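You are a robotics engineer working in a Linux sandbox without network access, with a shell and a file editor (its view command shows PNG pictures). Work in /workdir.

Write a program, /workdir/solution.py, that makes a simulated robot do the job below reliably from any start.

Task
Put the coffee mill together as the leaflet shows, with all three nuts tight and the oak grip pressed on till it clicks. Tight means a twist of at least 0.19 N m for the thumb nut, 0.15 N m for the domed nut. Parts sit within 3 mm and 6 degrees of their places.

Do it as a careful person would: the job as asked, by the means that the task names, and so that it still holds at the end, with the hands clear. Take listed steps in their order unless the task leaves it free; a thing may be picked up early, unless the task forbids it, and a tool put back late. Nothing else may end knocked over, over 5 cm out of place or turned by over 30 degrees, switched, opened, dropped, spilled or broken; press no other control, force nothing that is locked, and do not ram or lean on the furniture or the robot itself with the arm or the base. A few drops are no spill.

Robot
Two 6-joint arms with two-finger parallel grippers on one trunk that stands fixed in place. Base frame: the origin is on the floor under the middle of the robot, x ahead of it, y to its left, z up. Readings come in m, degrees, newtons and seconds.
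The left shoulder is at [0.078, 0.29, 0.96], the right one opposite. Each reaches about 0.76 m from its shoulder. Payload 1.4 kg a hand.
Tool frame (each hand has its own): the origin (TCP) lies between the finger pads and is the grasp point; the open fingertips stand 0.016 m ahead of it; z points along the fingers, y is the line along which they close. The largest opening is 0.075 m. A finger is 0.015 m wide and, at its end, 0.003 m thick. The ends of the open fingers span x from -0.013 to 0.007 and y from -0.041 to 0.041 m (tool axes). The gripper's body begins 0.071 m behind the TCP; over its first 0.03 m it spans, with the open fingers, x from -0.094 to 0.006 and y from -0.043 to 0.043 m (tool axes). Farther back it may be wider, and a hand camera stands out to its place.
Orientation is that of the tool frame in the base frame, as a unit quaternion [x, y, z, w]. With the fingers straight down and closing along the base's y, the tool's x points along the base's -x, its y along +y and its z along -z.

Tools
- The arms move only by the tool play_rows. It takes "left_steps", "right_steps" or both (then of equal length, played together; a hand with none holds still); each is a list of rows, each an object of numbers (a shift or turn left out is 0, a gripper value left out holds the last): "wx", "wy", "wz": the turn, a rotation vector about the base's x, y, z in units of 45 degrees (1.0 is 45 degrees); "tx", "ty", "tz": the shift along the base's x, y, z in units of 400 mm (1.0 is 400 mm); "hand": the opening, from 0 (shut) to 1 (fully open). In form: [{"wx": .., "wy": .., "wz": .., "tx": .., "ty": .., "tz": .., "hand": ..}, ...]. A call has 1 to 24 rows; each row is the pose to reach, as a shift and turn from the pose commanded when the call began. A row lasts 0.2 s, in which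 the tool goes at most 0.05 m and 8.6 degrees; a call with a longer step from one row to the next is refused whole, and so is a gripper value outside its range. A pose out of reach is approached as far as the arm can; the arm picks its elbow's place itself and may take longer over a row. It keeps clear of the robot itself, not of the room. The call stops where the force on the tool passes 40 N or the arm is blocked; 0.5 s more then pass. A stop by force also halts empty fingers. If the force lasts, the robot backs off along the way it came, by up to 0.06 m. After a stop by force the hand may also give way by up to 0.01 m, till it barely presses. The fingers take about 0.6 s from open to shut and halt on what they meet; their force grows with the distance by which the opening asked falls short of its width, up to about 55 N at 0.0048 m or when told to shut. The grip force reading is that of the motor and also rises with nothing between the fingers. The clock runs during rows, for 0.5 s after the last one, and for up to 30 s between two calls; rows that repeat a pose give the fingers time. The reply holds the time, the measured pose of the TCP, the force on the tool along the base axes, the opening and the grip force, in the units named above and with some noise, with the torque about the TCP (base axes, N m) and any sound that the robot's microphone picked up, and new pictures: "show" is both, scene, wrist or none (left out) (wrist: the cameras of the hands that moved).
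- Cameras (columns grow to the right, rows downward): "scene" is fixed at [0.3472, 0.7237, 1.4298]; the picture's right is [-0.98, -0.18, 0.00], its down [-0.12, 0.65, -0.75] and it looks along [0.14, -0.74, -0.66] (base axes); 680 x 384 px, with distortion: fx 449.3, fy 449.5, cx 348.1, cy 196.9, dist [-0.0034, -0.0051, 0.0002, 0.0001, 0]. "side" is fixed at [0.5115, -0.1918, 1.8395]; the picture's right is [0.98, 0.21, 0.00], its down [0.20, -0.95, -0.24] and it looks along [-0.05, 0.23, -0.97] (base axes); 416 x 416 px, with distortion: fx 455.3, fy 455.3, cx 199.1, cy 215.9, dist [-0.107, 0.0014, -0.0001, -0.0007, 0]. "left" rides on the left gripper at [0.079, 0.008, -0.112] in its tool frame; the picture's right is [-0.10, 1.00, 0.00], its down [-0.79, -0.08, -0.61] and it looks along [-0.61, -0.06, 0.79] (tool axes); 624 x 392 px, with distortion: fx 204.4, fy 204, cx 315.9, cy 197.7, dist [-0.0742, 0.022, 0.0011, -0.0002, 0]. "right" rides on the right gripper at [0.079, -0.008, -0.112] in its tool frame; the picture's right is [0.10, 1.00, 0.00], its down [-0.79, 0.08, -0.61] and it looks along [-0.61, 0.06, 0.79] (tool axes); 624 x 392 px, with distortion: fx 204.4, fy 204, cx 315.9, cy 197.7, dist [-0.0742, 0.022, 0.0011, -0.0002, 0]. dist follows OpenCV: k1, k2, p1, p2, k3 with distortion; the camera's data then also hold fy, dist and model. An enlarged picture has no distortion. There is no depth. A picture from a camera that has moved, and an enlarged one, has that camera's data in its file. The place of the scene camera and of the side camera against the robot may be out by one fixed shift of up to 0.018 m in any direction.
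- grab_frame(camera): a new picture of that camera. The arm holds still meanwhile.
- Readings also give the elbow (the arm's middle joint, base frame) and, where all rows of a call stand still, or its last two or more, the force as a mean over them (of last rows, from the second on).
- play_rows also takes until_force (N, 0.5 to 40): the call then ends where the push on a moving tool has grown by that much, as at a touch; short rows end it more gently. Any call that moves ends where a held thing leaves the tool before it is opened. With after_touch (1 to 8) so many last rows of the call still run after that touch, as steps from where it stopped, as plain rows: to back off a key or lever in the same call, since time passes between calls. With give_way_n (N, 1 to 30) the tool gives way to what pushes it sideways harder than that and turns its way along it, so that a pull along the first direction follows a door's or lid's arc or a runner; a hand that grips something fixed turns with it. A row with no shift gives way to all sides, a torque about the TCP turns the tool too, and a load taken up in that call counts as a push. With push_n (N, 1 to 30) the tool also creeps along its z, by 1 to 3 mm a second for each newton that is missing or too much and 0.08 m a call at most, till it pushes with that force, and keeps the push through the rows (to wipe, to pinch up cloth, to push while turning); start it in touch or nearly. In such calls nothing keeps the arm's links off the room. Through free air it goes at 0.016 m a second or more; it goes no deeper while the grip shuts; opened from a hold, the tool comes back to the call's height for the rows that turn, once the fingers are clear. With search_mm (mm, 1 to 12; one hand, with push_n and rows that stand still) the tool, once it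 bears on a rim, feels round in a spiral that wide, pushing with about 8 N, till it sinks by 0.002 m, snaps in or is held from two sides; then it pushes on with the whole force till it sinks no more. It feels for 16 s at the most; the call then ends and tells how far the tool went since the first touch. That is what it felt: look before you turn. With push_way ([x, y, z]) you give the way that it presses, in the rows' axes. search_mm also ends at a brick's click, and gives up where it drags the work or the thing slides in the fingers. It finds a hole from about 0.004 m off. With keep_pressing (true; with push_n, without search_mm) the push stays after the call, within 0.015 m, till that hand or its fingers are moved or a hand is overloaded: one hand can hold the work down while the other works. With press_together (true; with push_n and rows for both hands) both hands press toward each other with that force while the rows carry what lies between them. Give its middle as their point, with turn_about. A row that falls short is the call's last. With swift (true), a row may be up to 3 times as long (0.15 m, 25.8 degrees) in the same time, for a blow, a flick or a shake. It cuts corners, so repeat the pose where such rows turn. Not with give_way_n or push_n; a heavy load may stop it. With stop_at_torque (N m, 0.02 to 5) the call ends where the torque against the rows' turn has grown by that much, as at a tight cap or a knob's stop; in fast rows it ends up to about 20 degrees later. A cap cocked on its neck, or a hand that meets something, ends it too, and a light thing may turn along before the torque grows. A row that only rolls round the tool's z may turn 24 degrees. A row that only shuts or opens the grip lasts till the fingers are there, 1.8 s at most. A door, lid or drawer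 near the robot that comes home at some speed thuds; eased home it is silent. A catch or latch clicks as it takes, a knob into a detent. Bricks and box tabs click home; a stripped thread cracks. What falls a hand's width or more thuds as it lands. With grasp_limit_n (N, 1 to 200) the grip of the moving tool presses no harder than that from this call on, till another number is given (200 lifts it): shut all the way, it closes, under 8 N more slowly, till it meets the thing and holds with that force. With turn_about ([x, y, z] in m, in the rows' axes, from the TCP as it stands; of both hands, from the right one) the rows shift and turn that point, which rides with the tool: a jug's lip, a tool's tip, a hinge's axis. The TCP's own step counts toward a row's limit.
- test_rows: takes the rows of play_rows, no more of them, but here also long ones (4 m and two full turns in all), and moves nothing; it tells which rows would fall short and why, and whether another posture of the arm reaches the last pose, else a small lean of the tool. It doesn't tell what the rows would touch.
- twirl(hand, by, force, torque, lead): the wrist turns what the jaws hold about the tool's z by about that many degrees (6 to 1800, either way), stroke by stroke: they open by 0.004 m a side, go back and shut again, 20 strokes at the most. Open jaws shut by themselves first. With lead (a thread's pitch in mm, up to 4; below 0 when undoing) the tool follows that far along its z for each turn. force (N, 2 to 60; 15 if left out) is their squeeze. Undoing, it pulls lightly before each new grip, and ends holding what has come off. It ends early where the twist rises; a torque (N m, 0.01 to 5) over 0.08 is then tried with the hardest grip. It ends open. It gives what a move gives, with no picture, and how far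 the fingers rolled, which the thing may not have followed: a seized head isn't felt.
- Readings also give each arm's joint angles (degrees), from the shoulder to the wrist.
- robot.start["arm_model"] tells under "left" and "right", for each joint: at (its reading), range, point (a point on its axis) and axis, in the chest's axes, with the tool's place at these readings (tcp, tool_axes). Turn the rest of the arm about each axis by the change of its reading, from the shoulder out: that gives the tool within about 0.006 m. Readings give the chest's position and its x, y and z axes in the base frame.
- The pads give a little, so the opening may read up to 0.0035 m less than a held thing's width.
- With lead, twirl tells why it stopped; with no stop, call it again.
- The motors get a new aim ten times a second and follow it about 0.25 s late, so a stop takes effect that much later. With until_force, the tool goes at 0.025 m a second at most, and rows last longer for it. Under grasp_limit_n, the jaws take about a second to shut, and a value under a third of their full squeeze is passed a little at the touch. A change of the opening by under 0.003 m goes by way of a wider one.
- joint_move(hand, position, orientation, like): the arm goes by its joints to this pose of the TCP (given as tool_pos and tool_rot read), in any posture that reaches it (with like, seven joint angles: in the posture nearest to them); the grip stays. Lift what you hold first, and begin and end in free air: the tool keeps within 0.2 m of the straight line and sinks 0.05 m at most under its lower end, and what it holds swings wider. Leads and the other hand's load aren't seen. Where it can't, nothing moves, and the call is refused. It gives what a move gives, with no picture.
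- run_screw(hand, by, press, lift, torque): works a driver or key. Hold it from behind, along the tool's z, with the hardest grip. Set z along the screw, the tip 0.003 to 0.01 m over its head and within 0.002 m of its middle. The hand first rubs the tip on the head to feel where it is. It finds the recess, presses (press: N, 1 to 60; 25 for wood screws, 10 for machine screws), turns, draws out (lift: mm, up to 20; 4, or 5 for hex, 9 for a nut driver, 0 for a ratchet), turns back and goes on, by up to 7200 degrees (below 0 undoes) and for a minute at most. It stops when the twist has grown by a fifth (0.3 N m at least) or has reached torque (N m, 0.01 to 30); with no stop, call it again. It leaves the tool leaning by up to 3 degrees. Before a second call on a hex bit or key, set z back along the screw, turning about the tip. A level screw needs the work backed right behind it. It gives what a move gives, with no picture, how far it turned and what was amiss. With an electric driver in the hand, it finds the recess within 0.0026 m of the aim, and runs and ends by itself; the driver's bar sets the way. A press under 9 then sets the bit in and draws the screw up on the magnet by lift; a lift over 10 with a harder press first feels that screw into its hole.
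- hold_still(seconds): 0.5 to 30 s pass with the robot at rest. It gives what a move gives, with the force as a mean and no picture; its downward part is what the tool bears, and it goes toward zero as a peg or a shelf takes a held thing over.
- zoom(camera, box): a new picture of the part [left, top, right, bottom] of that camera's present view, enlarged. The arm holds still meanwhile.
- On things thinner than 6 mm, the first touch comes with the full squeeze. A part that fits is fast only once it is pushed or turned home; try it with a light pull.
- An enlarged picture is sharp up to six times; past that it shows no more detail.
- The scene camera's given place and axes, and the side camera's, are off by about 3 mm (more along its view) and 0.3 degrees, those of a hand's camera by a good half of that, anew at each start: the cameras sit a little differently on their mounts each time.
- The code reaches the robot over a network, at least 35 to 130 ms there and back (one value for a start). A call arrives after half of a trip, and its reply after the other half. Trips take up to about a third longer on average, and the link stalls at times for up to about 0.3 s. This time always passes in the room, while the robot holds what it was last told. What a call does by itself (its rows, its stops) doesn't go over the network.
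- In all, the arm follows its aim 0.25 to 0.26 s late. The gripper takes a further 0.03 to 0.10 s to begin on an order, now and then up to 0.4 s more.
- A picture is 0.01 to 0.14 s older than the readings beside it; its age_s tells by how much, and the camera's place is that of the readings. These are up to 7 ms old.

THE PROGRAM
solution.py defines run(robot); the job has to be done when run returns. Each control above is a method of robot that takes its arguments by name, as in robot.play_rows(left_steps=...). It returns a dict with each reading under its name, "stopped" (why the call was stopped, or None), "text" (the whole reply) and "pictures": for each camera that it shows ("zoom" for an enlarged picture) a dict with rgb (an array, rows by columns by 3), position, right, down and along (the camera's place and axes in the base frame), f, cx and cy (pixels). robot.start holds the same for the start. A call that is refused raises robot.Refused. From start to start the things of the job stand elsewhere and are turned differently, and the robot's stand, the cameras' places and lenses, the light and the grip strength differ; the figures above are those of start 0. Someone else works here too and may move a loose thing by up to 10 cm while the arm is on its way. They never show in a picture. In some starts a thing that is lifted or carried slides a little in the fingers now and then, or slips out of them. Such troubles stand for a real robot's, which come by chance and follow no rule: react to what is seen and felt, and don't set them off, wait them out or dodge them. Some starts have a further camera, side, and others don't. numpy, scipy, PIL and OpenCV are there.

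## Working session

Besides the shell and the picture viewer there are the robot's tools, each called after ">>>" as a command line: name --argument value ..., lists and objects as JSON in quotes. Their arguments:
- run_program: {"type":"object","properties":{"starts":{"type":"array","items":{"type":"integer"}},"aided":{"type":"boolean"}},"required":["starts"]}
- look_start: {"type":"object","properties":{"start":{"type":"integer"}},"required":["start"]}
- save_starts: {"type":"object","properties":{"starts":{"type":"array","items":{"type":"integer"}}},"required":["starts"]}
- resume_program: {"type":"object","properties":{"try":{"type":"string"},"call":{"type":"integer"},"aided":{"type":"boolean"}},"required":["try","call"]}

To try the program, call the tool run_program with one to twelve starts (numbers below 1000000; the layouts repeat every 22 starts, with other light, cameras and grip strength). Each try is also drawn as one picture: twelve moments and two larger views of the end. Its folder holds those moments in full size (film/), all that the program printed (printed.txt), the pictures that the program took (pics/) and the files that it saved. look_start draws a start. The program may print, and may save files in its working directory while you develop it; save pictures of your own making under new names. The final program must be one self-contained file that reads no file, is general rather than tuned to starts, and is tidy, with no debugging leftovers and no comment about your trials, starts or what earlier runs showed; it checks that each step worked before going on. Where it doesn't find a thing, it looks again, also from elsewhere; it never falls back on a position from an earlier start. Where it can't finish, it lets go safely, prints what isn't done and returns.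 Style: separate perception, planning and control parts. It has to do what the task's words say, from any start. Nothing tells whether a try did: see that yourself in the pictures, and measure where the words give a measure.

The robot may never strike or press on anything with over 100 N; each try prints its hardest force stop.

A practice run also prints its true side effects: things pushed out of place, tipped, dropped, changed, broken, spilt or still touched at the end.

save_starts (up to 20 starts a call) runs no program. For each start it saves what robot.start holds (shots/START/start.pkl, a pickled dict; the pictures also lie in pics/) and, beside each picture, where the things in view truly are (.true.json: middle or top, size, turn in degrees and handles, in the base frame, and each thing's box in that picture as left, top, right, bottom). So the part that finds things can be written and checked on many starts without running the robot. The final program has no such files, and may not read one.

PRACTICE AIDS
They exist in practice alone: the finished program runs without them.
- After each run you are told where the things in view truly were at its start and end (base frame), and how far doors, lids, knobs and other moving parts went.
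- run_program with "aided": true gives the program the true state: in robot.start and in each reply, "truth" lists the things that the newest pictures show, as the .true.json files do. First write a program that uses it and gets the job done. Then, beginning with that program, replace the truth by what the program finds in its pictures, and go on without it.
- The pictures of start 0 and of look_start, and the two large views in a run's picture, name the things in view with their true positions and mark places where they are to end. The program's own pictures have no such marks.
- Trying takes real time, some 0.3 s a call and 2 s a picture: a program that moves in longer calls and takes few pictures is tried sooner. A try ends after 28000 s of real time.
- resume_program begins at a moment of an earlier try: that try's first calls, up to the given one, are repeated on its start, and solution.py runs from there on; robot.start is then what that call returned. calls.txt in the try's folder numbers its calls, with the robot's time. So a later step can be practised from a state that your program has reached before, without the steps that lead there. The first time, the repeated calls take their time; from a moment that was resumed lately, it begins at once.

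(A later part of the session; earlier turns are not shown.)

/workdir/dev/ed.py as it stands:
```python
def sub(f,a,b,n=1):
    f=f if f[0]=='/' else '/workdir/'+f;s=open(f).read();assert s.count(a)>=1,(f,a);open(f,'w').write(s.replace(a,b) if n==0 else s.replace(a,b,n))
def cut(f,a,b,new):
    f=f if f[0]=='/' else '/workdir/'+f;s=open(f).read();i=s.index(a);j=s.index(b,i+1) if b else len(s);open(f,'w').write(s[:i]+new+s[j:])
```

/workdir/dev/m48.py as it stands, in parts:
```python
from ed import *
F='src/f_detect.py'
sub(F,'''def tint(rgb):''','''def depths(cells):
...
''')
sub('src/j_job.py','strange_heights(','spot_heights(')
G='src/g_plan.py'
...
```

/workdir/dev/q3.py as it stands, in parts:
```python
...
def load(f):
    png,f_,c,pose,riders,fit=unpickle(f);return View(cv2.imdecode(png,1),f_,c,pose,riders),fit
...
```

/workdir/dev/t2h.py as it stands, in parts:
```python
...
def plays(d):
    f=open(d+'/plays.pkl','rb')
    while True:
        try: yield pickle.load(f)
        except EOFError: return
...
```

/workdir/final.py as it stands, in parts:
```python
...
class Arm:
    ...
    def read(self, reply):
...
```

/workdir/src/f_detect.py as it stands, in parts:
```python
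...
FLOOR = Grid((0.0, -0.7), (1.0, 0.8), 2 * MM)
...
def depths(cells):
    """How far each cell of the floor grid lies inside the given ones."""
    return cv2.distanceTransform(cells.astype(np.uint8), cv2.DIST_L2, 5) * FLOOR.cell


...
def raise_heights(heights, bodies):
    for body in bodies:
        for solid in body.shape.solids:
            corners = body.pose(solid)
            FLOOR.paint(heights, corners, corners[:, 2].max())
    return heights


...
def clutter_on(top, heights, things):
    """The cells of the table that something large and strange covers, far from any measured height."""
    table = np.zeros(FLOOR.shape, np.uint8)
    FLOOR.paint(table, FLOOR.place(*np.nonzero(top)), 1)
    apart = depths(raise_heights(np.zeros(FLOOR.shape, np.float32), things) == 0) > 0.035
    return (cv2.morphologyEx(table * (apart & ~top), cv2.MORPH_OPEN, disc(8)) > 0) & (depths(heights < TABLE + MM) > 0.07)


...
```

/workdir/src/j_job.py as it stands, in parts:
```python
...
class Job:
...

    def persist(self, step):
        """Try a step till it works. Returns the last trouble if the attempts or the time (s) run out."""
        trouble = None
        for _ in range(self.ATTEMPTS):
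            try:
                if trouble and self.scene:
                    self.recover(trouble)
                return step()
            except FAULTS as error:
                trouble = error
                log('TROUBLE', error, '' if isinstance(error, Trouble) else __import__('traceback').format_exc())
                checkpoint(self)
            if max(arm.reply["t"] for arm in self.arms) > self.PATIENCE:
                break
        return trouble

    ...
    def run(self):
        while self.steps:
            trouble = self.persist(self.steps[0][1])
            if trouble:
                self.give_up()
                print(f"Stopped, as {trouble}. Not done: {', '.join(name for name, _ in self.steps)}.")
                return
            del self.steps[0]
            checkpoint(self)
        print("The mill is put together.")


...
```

View /workdir/dev/v.png

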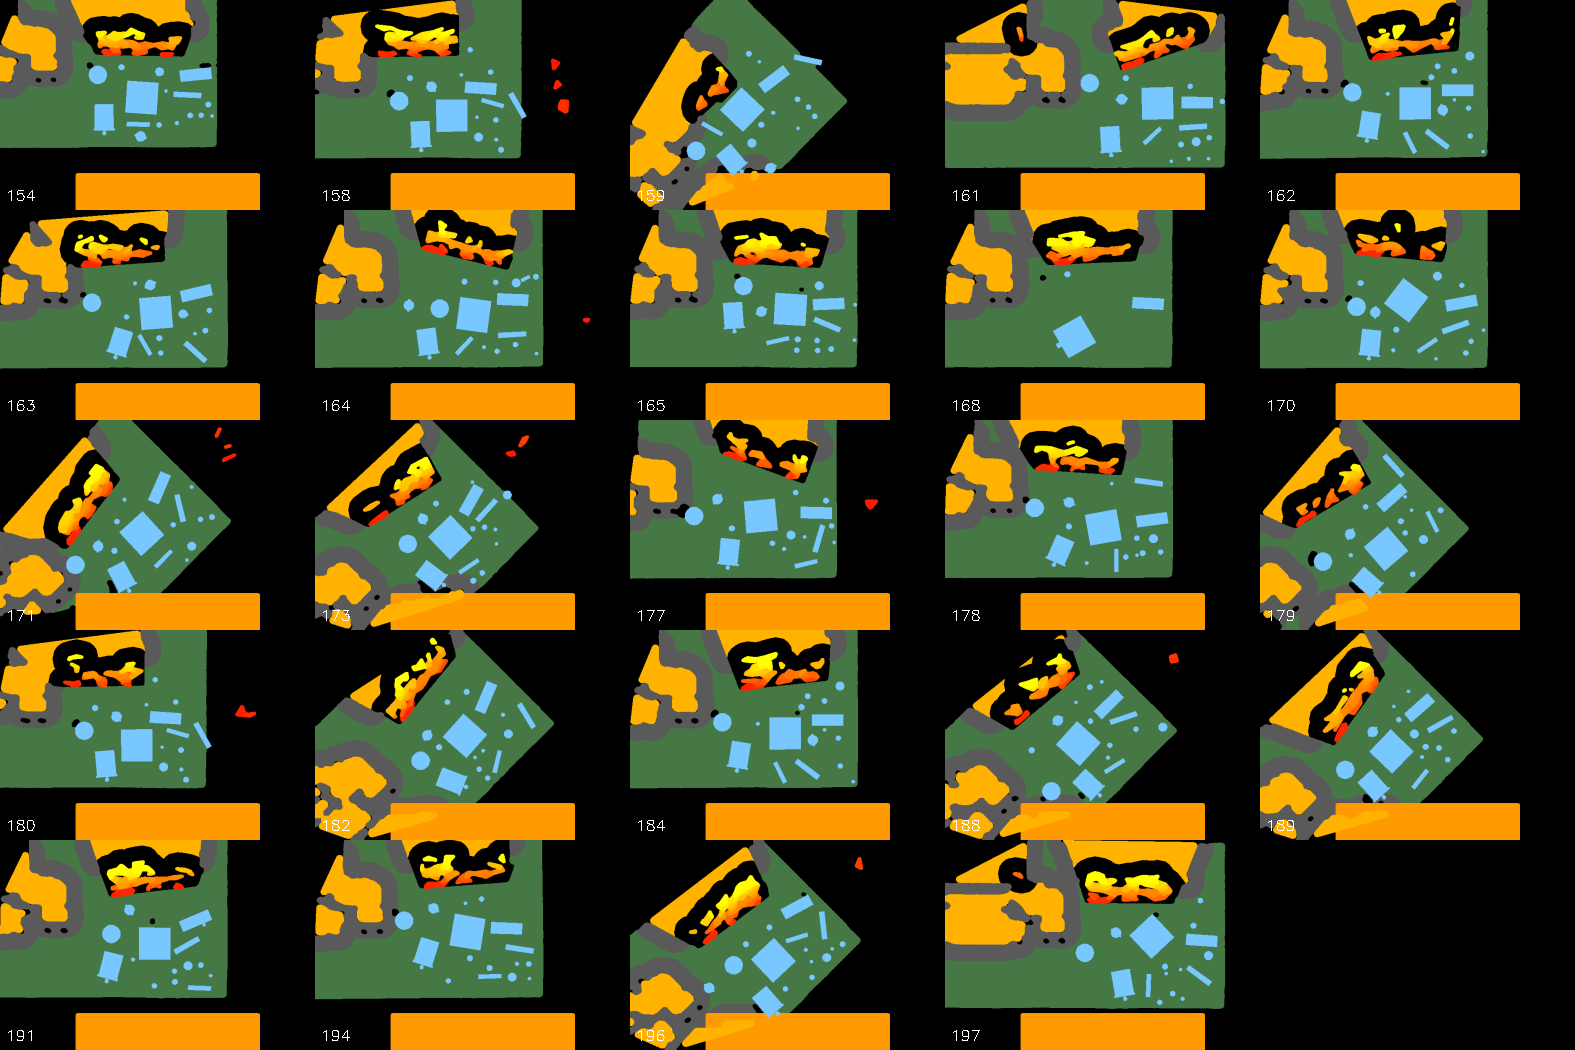

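```bash
cd /workdir/dev; cat > m49.py <<'E'
from ed import *
F='src/f_detect.py'
sub(F,'''    apart = depths(raise_heights(np.zeros(FLOOR.shape, np.float32), things) == 0) > 0.035
''','''    apart = depths(raise_heights(np.zeros(FLOOR.shape, np.float32), [CHEST, *things]) == 0) > 0.035
''')
E
python m49.py; cd ..; grep -n "^CHEST" -A3 src/*.py | cut -c1-200; python - <<'E'
import pickle
f=open('/workdir/runs/044_start177/plays.pkl','rb');x=pickle.load(f);print(list(x[2].keys()))
E
cp /tmp/dry_all.txt /tmp/dry_before.txt; time dev/dd.sh $(seq 0 21) > /tmp/dry_all.txt 2>&1; grep -c "put together" /tmp/dry_all.txt; grep -i "trouble\|error\|stopp" /tmp/dry_all.txt; paste <(grep "== layout\|^cpu" /tmp/dry_before.txt | paste - -) <(grep "== layout\|^cpu" /tmp/dry_all.txt | paste - -)
```

```text
src/b_shapes.py:185:CHEST = Body(Shape().block((0, 166), (-430, 430), (793, 862)), Pose())
src/b_shapes.py-186-
src/b_shapes.py-187-
src/b_shapes.py-188-def gripper(tool, opening):
['stopped', 'text', 't', 'left_tool_pos', 'left_tool_rot', 'left_force', 'left_ft_torque', 'left_opening', 'left_grip_force', 'left_joint angles', 'left_elbow', 'right_tool_pos', 'right_tool_rot', 'right_force', 'right_ft_torque', 'right_opening', 'right_grip_force', 'right_joint angles', 'right_elbow', "left joints allow a turn about the tool's z of", 'chest position', 'chest axes']
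22
== layout 0	cpu 28 sim 620	== layout 0	cpu 30 sim 614
== layout 2	cpu 29 sim 640	== layout 2	cpu 36 sim 640
== layout 4	cpu 51 sim 614	== layout 4	cpu 48 sim 614
== layout 6	cpu 34 sim 629	== layout 6	cpu 32 sim 621
== layout 8	cpu 66 sim 663	== layout 8	cpu 65 sim 663
== layout 10	cpu 28 sim 616	== layout 10	cpu 26 sim 616
== layout 12	cpu 34 sim 589	== layout 12	cpu 30 sim 586
== layout 14	cpu 31 sim 582	== layout 14	cpu 27 sim 582
== layout 16	cpu 30 sim 628	== layout 16	cpu 28 sim 636
== layout 18	cpu 46 sim 632	== layout 18	cpu 44 sim 632
== layout 20	cpu 34 sim 621	== layout 20	cpu 31 sim 621
== layout 1	cpu 27 sim 585	== layout 1	cpu 30 sim 585
== layout 3	cpu 48 sim 633	== layout 3	cpu 54 sim 633
== layout 5	cpu 37 sim 614	== layout 5	cpu 35 sim 638
== layout 7	cpu 37 sim 557	== layout 7	cpu 40 sim 557
== layout 9	cpu 33 sim 652	== layout 9	cpu 36 sim 653
== layout 11	cpu 31 sim 619	== layout 11	cpu 30 sim 619
== layout 13	cpu 34 sim 563	== layout 13	cpu 30 sim 563
== layout 15	cpu 31 sim 595	== layout 15	cpu 28 sim 594
== layout 17	cpu 32 sim 627	== layout 17	cpu 31 sim 627
== layout 19	cpu 37 sim 592	== layout 19	cpu 34 sim 588
== layout 21	cpu 36 sim 641	== layout 21	cpu 37 sim 640
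real	6m40.626s
user	13m3.640s
sys	0m0.390s
```

```bash
cd /workdir; for n in 3 5 12; do echo; awk -v n=$n '/== layout/{f=($3==n)} f' /tmp/dry_before.txt | grep "SHIFT\|work" | cut -c1-110; echo "-- now"; awk -v n=$n '/== layout/{f=($3==n)} f' /tmp/dry_all.txt | grep "SHIFT\|work" | cut -c1-110; done; python dev/build.py /workdir/final.py; wc -l final.py; grep -n "log(\|trace(view\|status(\|checkpoint\|open(\|pickle\|compare(" final.py; python -m pyflakes final.py 2>&1 | head; cat dev/build.py
```

```text
work place 3.85 left [0.4  0.24] -50.00 from [0.39 0.2 ] -50.00
SHIFT domed nut 0.09 left  [0.26 0.07] [0.4  0.42] lean 0.26 tilt 0.00
SHIFT spacer 2.81 left  [0.63 0.11] [0.38 0.05] lean 54.00 tilt 0.00
SHIFT bridge 7.92 left rake [0.78 0.16] [0.76 0.18] lean 50.00 tilt 0.00
SHIFT bridge 6.62 left rake [0.76 0.18] [0.74 0.2 ] lean 46.00 tilt 0.00
SHIFT bridge 6.11 left rake [0.74 0.2 ] [0.71 0.22] lean 38.00 tilt 0.00
SHIFT drawer 1.54 left  [0.19 0.24] [0.41 0.48] lean 0.26 tilt 0.00
SHIFT bridge 5.84 left rake [0.71 0.22] [0.7  0.24] lean 34.00 tilt 0.00
-- now
work place 3.85 left [0.4  0.24] -50.00 from [0.39 0.2 ] -50.00
SHIFT domed nut 0.09 left  [0.26 0.07] [0.4  0.42] lean 0.26 tilt 0.00
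SHIFT spacer 2.81 left  [0.63 0.11] [0.38 0.05] lean 54.00 tilt 0.00
SHIFT bridge 7.92 left rake [0.78 0.16] [0.76 0.18] lean 50.00 tilt 0.00
SHIFT bridge 6.62 left rake [0.76 0.18] [0.74 0.2 ] lean 46.00 tilt 0.00
SHIFT bridge 6.11 left rake [0.74 0.2 ] [0.71 0.22] lean 38.00 tilt 0.00
SHIFT drawer 1.54 left  [0.19 0.24] [0.43 0.46] lean 0.26 tilt 0.00
SHIFT bridge 5.82 left rake [0.71 0.22] [0.7  0.24] lean 34.00 tilt 0.00

work place 5.11 left [0.36 0.21] 121.00 from [0.48 0.27] 136.00
SHIFT grind wheel 0.06 left  [0.32 0.22] [0.34 0.05] lean 0.26 tilt 0.00
SHIFT oak grip 0.19 left  [0.41 0.18] [0.4  0.07] lean 0.26 tilt 0.00
SHIFT bridge 3.33 right rake [ 0.71 -0.04 ] [ 0.64 -0.07 ] lean 50.00 tilt 0.00
SHIFT drawer 1.40 left  [0.2  0.29] [0.49 0.3 ] lean 0.26 tilt 0.00
SHIFT bridge 3.67 right  [ 0.64 -0.07 ] [ 0.4  -0.01 ] lean 50.00 tilt 0.00
-- now
work place 4.99 left [0.38 0.18] 121.00 from [0.48 0.27] 136.00
SHIFT grind wheel 0.08 left  [0.32 0.22] [0.43 0.05] lean 0.26 tilt 0.00
SHIFT oak grip 0.19 left  [0.41 0.18] [0.37 0.04] lean 0.26 tilt 0.00
SHIFT spring 1.75 left  [0.46 0.12] [0.5  0.05] lean 10.00 tilt 0.00
SHIFT bridge 3.28 right rake [ 0.71 -0.04 ] [ 0.64 -0.07 ] lean 50.00 tilt 0.00
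SHIFT drawer 1.44 left  [0.2  0.29] [0.27 0.39] lean 0.26 tilt 0.00
SHIFT bridge 4.37 right  [ 0.64 -0.07 ] [0.29 0.07] lean 50.00 tilt 0.00

work place 4.34 left [0.4  0.24] 122.00 from [0.46 0.16] 137.00
SHIFT ring burr 1.81 left  [0.57 0.26] [0.38 0.45] lean 10.00 tilt 0.00
SHIFT domed nut 0.23 left  [0.56 0.11] [0.37 0.08] lean 20.00 tilt 0.00
SHIFT spacer 6.80 left  [0.75 0.05] [0.48 0.12] lean 62.00 tilt 0.00
-- now
work place 4.34 left [0.4  0.24] 122.00 from [0.46 0.16] 137.00
SHIFT ring burr 1.84 left  [0.57 0.26] [0.43 0.45] lean 20.00 tilt 0.00
SHIFT domed nut 0.23 left  [0.56 0.11] [0.37 0.08] lean 20.00 tilt 0.00
SHIFT spacer 6.80 left  [0.75 0.05] [0.48 0.12] lean 62.00 tilt 0.00
3213 lines; longest 150 ; unused: ['numpy']
3212 final.py
59:def rot_log(R):
113:        return np.r_[other.p - self.p, rot_log(other.R @ self.R.T)]
1145:    r, g, b = np.moveaxis(np.log(np.maximum(rgb, 0, dtype=np.float32) + 6), -1, 0)
python3.13: No module named pyflakes
"""joins the modules into one file and strips the debug hooks"""
import ast,glob,re,sys
HOOKS={'log','trace','status','checkpoint','keep_survey','keep_views','compare'}
def hook(n):
    if isinstance(n,ast.Expr) and isinstance(n.value,ast.Call) and isinstance(n.value.func,ast.Name): return n.value.func.id in HOOKS
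    if isinstance(n,ast.Assign): return ast.unparse(n.targets[0])=='self.all'
    if isinstance(n,(ast.For,ast.If)): return all(map(hook,n.body)) and not n.orelse
    return False
parts=[open('/workdir/src/header.txt').read().rstrip()]
for f in sorted(glob.glob('/workdir/src/[a-z]_*.py')):
    s=open(f).read();L=s.split('\n');drop=set()
    for n in ast.walk(ast.parse(s)):
        if hook(n) or (isinstance(n,ast.ImportFrom) and re.match('[a-z]_',n.module)): drop|=set(range(n.lineno-1,n.end_lineno))
    parts.append('\n'.join(l for i,l in enumerate(L) if i not in drop).strip('\n'))
s=parts[0]+'\n\n'+'\n\n\n'.join(parts[1:])+'\n'
ast.parse(s);out=sys.argv[1] if len(sys.argv)>1 else '/workdir/final.py';open(out,'w').write(s)
T=ast.parse(s);names=[n.id for n in ast.walk(T) if isinstance(n,ast.Name) and isinstance(n.ctx,ast.Load)]+[n.attr for n in ast.walk(T) if isinstance(n,ast.Attribute) and isinstance(n.ctx,ast.Load)]
defs=[n.name for n in ast.walk(T) if isinstance(n,(ast.FunctionDef,ast.ClassDef))]+[n.id for n in ast.walk(T) if isinstance(n,ast.Name) and isinstance(n.ctx,ast.Store)]+[n.attr for n in ast.walk(T) if isinstance(n,ast.Attribute) and isinstance(n.ctx,ast.Store)]+[a.name for n in ast.walk(T) if isinstance(n,(ast.Import,ast.ImportFrom)) for a in n.names]
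print(len(s.split('\n')),'lines; longest',max(map(len,s.split('\n'))),'; unused:',sorted({d for d in defs if d not in names and not d.startswith('_')}))
for fn in ast.walk(T):
    if isinstance(fn,ast.FunctionDef):
        ld={n.id for n in ast.walk(fn) if isinstance(n,ast.Name) and isinstance(n.ctx,ast.Load)}
        u={n.id for n in ast.walk(fn) if isinstance(n,ast.Name) and isinstance(n.ctx,ast.Store)}|{a.arg for a in fn.args.args}
        u=u-ld-{'_','self'}
        if u: print('  unused in',fn.name,u)
```

```bash
cd /workdir; cat dev/dbg.py | head -30; cat dev/py; sed -n 1,45p final.py; python - <<'E'
import ast,collections
T=ast.parse(open('/workdir/final.py').read());c=collections.Counter()
for n in T.body:
    if isinstance(n,(ast.FunctionDef,ast.ClassDef)): c[n.name]+=1
    if isinstance(n,ast.Assign):
        for t in n.targets:
            for m in ast.walk(t):
                if isinstance(m,ast.Name) and isinstance(m.ctx,ast.Store): c[m.id]+=1
    if isinstance(n,(ast.Import,ast.ImportFrom)):
        for a in n.names: c[a.asname or a.name]+=1
print([k for k,v in c.items() if v>1])
import builtins,symtable
src=open('/workdir/final.py').read()
def walk(t):
    for s in t.get_symbols():
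        if s.is_global() and s.is_referenced() and s.get_name() not in c and not hasattr(builtins,s.get_name()): print('undefined',s.get_name(),t.get_name())
    for ch in t.get_children(): walk(ch)
walk(symtable.symtable(src,'f','exec'))
E
grep -n "#" final.py | grep -v "====\|# ----" | cut -c1-170; env | grep -i thread
```

```text
"""debug hooks, injected as builtins (their call lines are stripped from the final program)"""
import os;os.environ['OPENBLAS_NUM_THREADS']='1'
import builtins,pickle,time,sys,numpy as np,cv2
np.set_printoptions(precision=2,suppress=True,linewidth=170)
class S: robot=None;file=None;n=0;pics=True
def log(*a):
    t=' '.join('%.2f'%x if isinstance(x,(float,np.floating)) else str(x) for x in a)
    if S.robot is None: print(t);return
    if S.file is None: S.file=open('log.txt','w')
    S.file.write(f'{S.robot.n} {t}\n');S.file.flush()
def trace(view,fit,text):
    from draw import draw
    from a_base import MM,DEG
    d=fit.guess.step_to(fit.pose)/np.repeat([MM,DEG],3)
    log(f'  see {text} q{fit.quality:.2f} n{fit.shown:.0f} d',np.round(d,1))
    if S.robot is not None and S.pics:
        os.makedirs('t',exist_ok=True);S.n+=1
        import rig
        with open(f't/{S.robot.n:04d}_{S.n%10}.pkl','wb') as f: rig.P(f).dump((cv2.imencode('.png',view.rgb)[1],view.f,view.centre,view.pose,view.riders,fit))
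        cv2.imwrite(f't/{S.robot.n:04d}_{S.n%10}.jpg',draw(view,[fit.bodies],1,others=fit.others,text=f'{S.robot.n} {text} {fit.quality:.2f}')[...,::-1])
def status(arm,text=''):
    from a_base import MM,DEG
    r=arm.reply;x=[l for l in r['text'].split('\n') if 'sound' in l.lower() or 'heard' in l.lower()]
    log(f'  {text}: t{r["t"]:.0f} short',np.round(arm.tool.step_to(arm.wanted)/np.repeat([MM,DEG],3),1),'F',np.round(arm.force),'open %.1f'%(arm.opening/MM),r['stopped'] or '',x or '')
builtins.log=log;builtins.trace=trace;builtins.status=status;builtins.checkpoint=lambda *a:None
#!/bin/bash
cd /workdir/dev; PYTHONPATH=/workdir/dev:/workdir/src:$PYTHONPATH python "$@"
"""Puts a coffee mill together with two arms.

Perception fits edge models of the parts to the hand cameras' pictures, which also calibrate the arms.
Planning chooses the arm, the grasp and the way for each move, and a place for the box that both arms reach.
Control carries out the leaflet's steps, checks each one, and after a trouble looks again and goes on from there.
"""

from contextlib import suppress
from copy import copy
from functools import cache, cached_property, partial
from itertools import combinations, islice, product

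import cv2
import numpy as np
from scipy import ndimage, sparse
from scipy.linalg import block_diag
from scipy.optimize import linear_sum_assignment
from scipy.spatial import ConvexHull, KDTree
from scipy.spatial.transform import Rotation

cv2.setNumThreads(1)

MM = 0.001
DEG = np.pi / 180
UP = np.array([0.0, 0.0, 1.0])
SIDES = ("left", "right")


class Trouble(Exception):
    """A step did not work out."""


FAULTS = (Trouble, ArithmeticError, AttributeError, LookupError, StopIteration, TypeError, ValueError, cv2.error)


# ======================================================================================
# Geometry
# ======================================================================================

def rot_x(a):
    c, s = np.cos(a), np.sin(a)
    return np.array([[1, 0, 0], [0, c, -s], [0, s, c]])


def rot_y(a):
[]
undefined stud top
undefined sign top
undefined azimuth top
undefined k top
undefined grasp top
undefined x top
undefined a top
undefined z top
undefined kind top
undefined y top
37:# Geometry
205:# Shapes
393:# The parts of the mill (mm; each origin lies at the middle of the foot)
596:# Colours as tints: the logarithms of red to green, of blue to green and of green.
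602:# Points on the brass plate and the brass knob, which tell the front from the back.
614:# Where a fingertip can hook over the heavy parts to draw them over the table.
654:# Perception: pictures and the fitting of shapes to them
880:# Perception: where the hands and their cameras truly are
1095:# Perception: the table and what stands on it
1618:# Planning
2209:# Control: one arm
2377:# Control: skills
2966:# Control: looking over the table
3037:# The job
```

```bash
cd /workdir/dev; cat > m50.py <<'E'
from ed import *
J='src/j_job.py'
sub(J,'''    def persist(self, step):''','''    def persist(self, name, step):''')
sub(J,'''                trouble = error
''','''                trouble = error
                print(f"Set back in trying to {name}: {trouble}.")
''')
sub(J,'self.persist(self.steps[0][1])','self.persist(*self.steps[0])')
E
python m50.py; cd ..; python dev/build.py /workdir/solution.py; cp solution.py final_B.py; sed -n '/^class Job/,$p' solution.py | tail -62; python -c "
import importlib.util as u,time
t=time.time();s=u.spec_from_file_location('s','/workdir/solution.py');m=u.module_from_spec(s);s.loader.exec_module(m);print('ok',time.time()-t)"; dev/dd.sh 13 | tail -2; df -h /workdir | tail -1
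```

```text
3214 lines; longest 150 ; unused: ['numpy']
            worker.push_drawer(scene.seated[seat])
            self.planner.reserved[:] = 0
        elif seat.kind is COLLAR:
            worker.watch_square(arm)
        elif seat.kind is GRIP:
            worker.set_crank(0.9 * DEG)
        elif seat.twist:
            worker.screw(scene.seated[seat], seat)

    def withdraw(self):
        for arm in sorted(self.arms, key=lambda arm: -arm.tool.p[2]):
            self.worker.park(arm)

    def recover(self, trouble):
        """Empty the hands, and find again what was lost."""
        scene, worker = self.scene, self.worker
        lost = trouble.thing if isinstance(trouble, Lost) else None
        if lost and lost is not scene.box:
            scene.forget(lost)
        for arm in self.arms:
            worker.free_hand(arm)
        if lost is scene.box:
            for box in self.surveyor.search(worker, [BOX], scene.loose(RACK), trouble.way, 2):
                scene.move_mill(BOX.settled(box.pose))
        elif lost:
            self.search([lost.kind], trouble.way)

    def persist(self, name, step):
        """Try a step till it works. Returns the last trouble if the attempts or the time (s) run out."""
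        trouble = None
        for _ in range(self.ATTEMPTS):
            try:
                if trouble and self.scene:
                    self.recover(trouble)
                return step()
            except FAULTS as error:
                trouble = error
                print(f"Set back in trying to {name}: {trouble}.")
            if max(arm.reply["t"] for arm in self.arms) > self.PATIENCE:
                break
        return trouble

    def give_up(self):
        """Leave nothing in the hands, and the hands clear as far as they can get."""
        for arm in self.arms if self.worker else ():
            for action in (self.worker.free_hand, self.worker.lower, self.worker.park):
                with suppress(*FAULTS):
                    action(arm)

    def run(self):
        while self.steps:
            trouble = self.persist(*self.steps[0])
            if trouble:
                self.give_up()
                print(f"Stopped, as {trouble}. Not done: {', '.join(name for name, _ in self.steps)}.")
                return
            del self.steps[0]
        print("The mill is put together.")


def run(robot):
    Job(robot).run()
ok 0.4751312732696533
The mill is put together.
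cpu 35 sim 563
/dev/vda        252G   27G   55G  34% /
```

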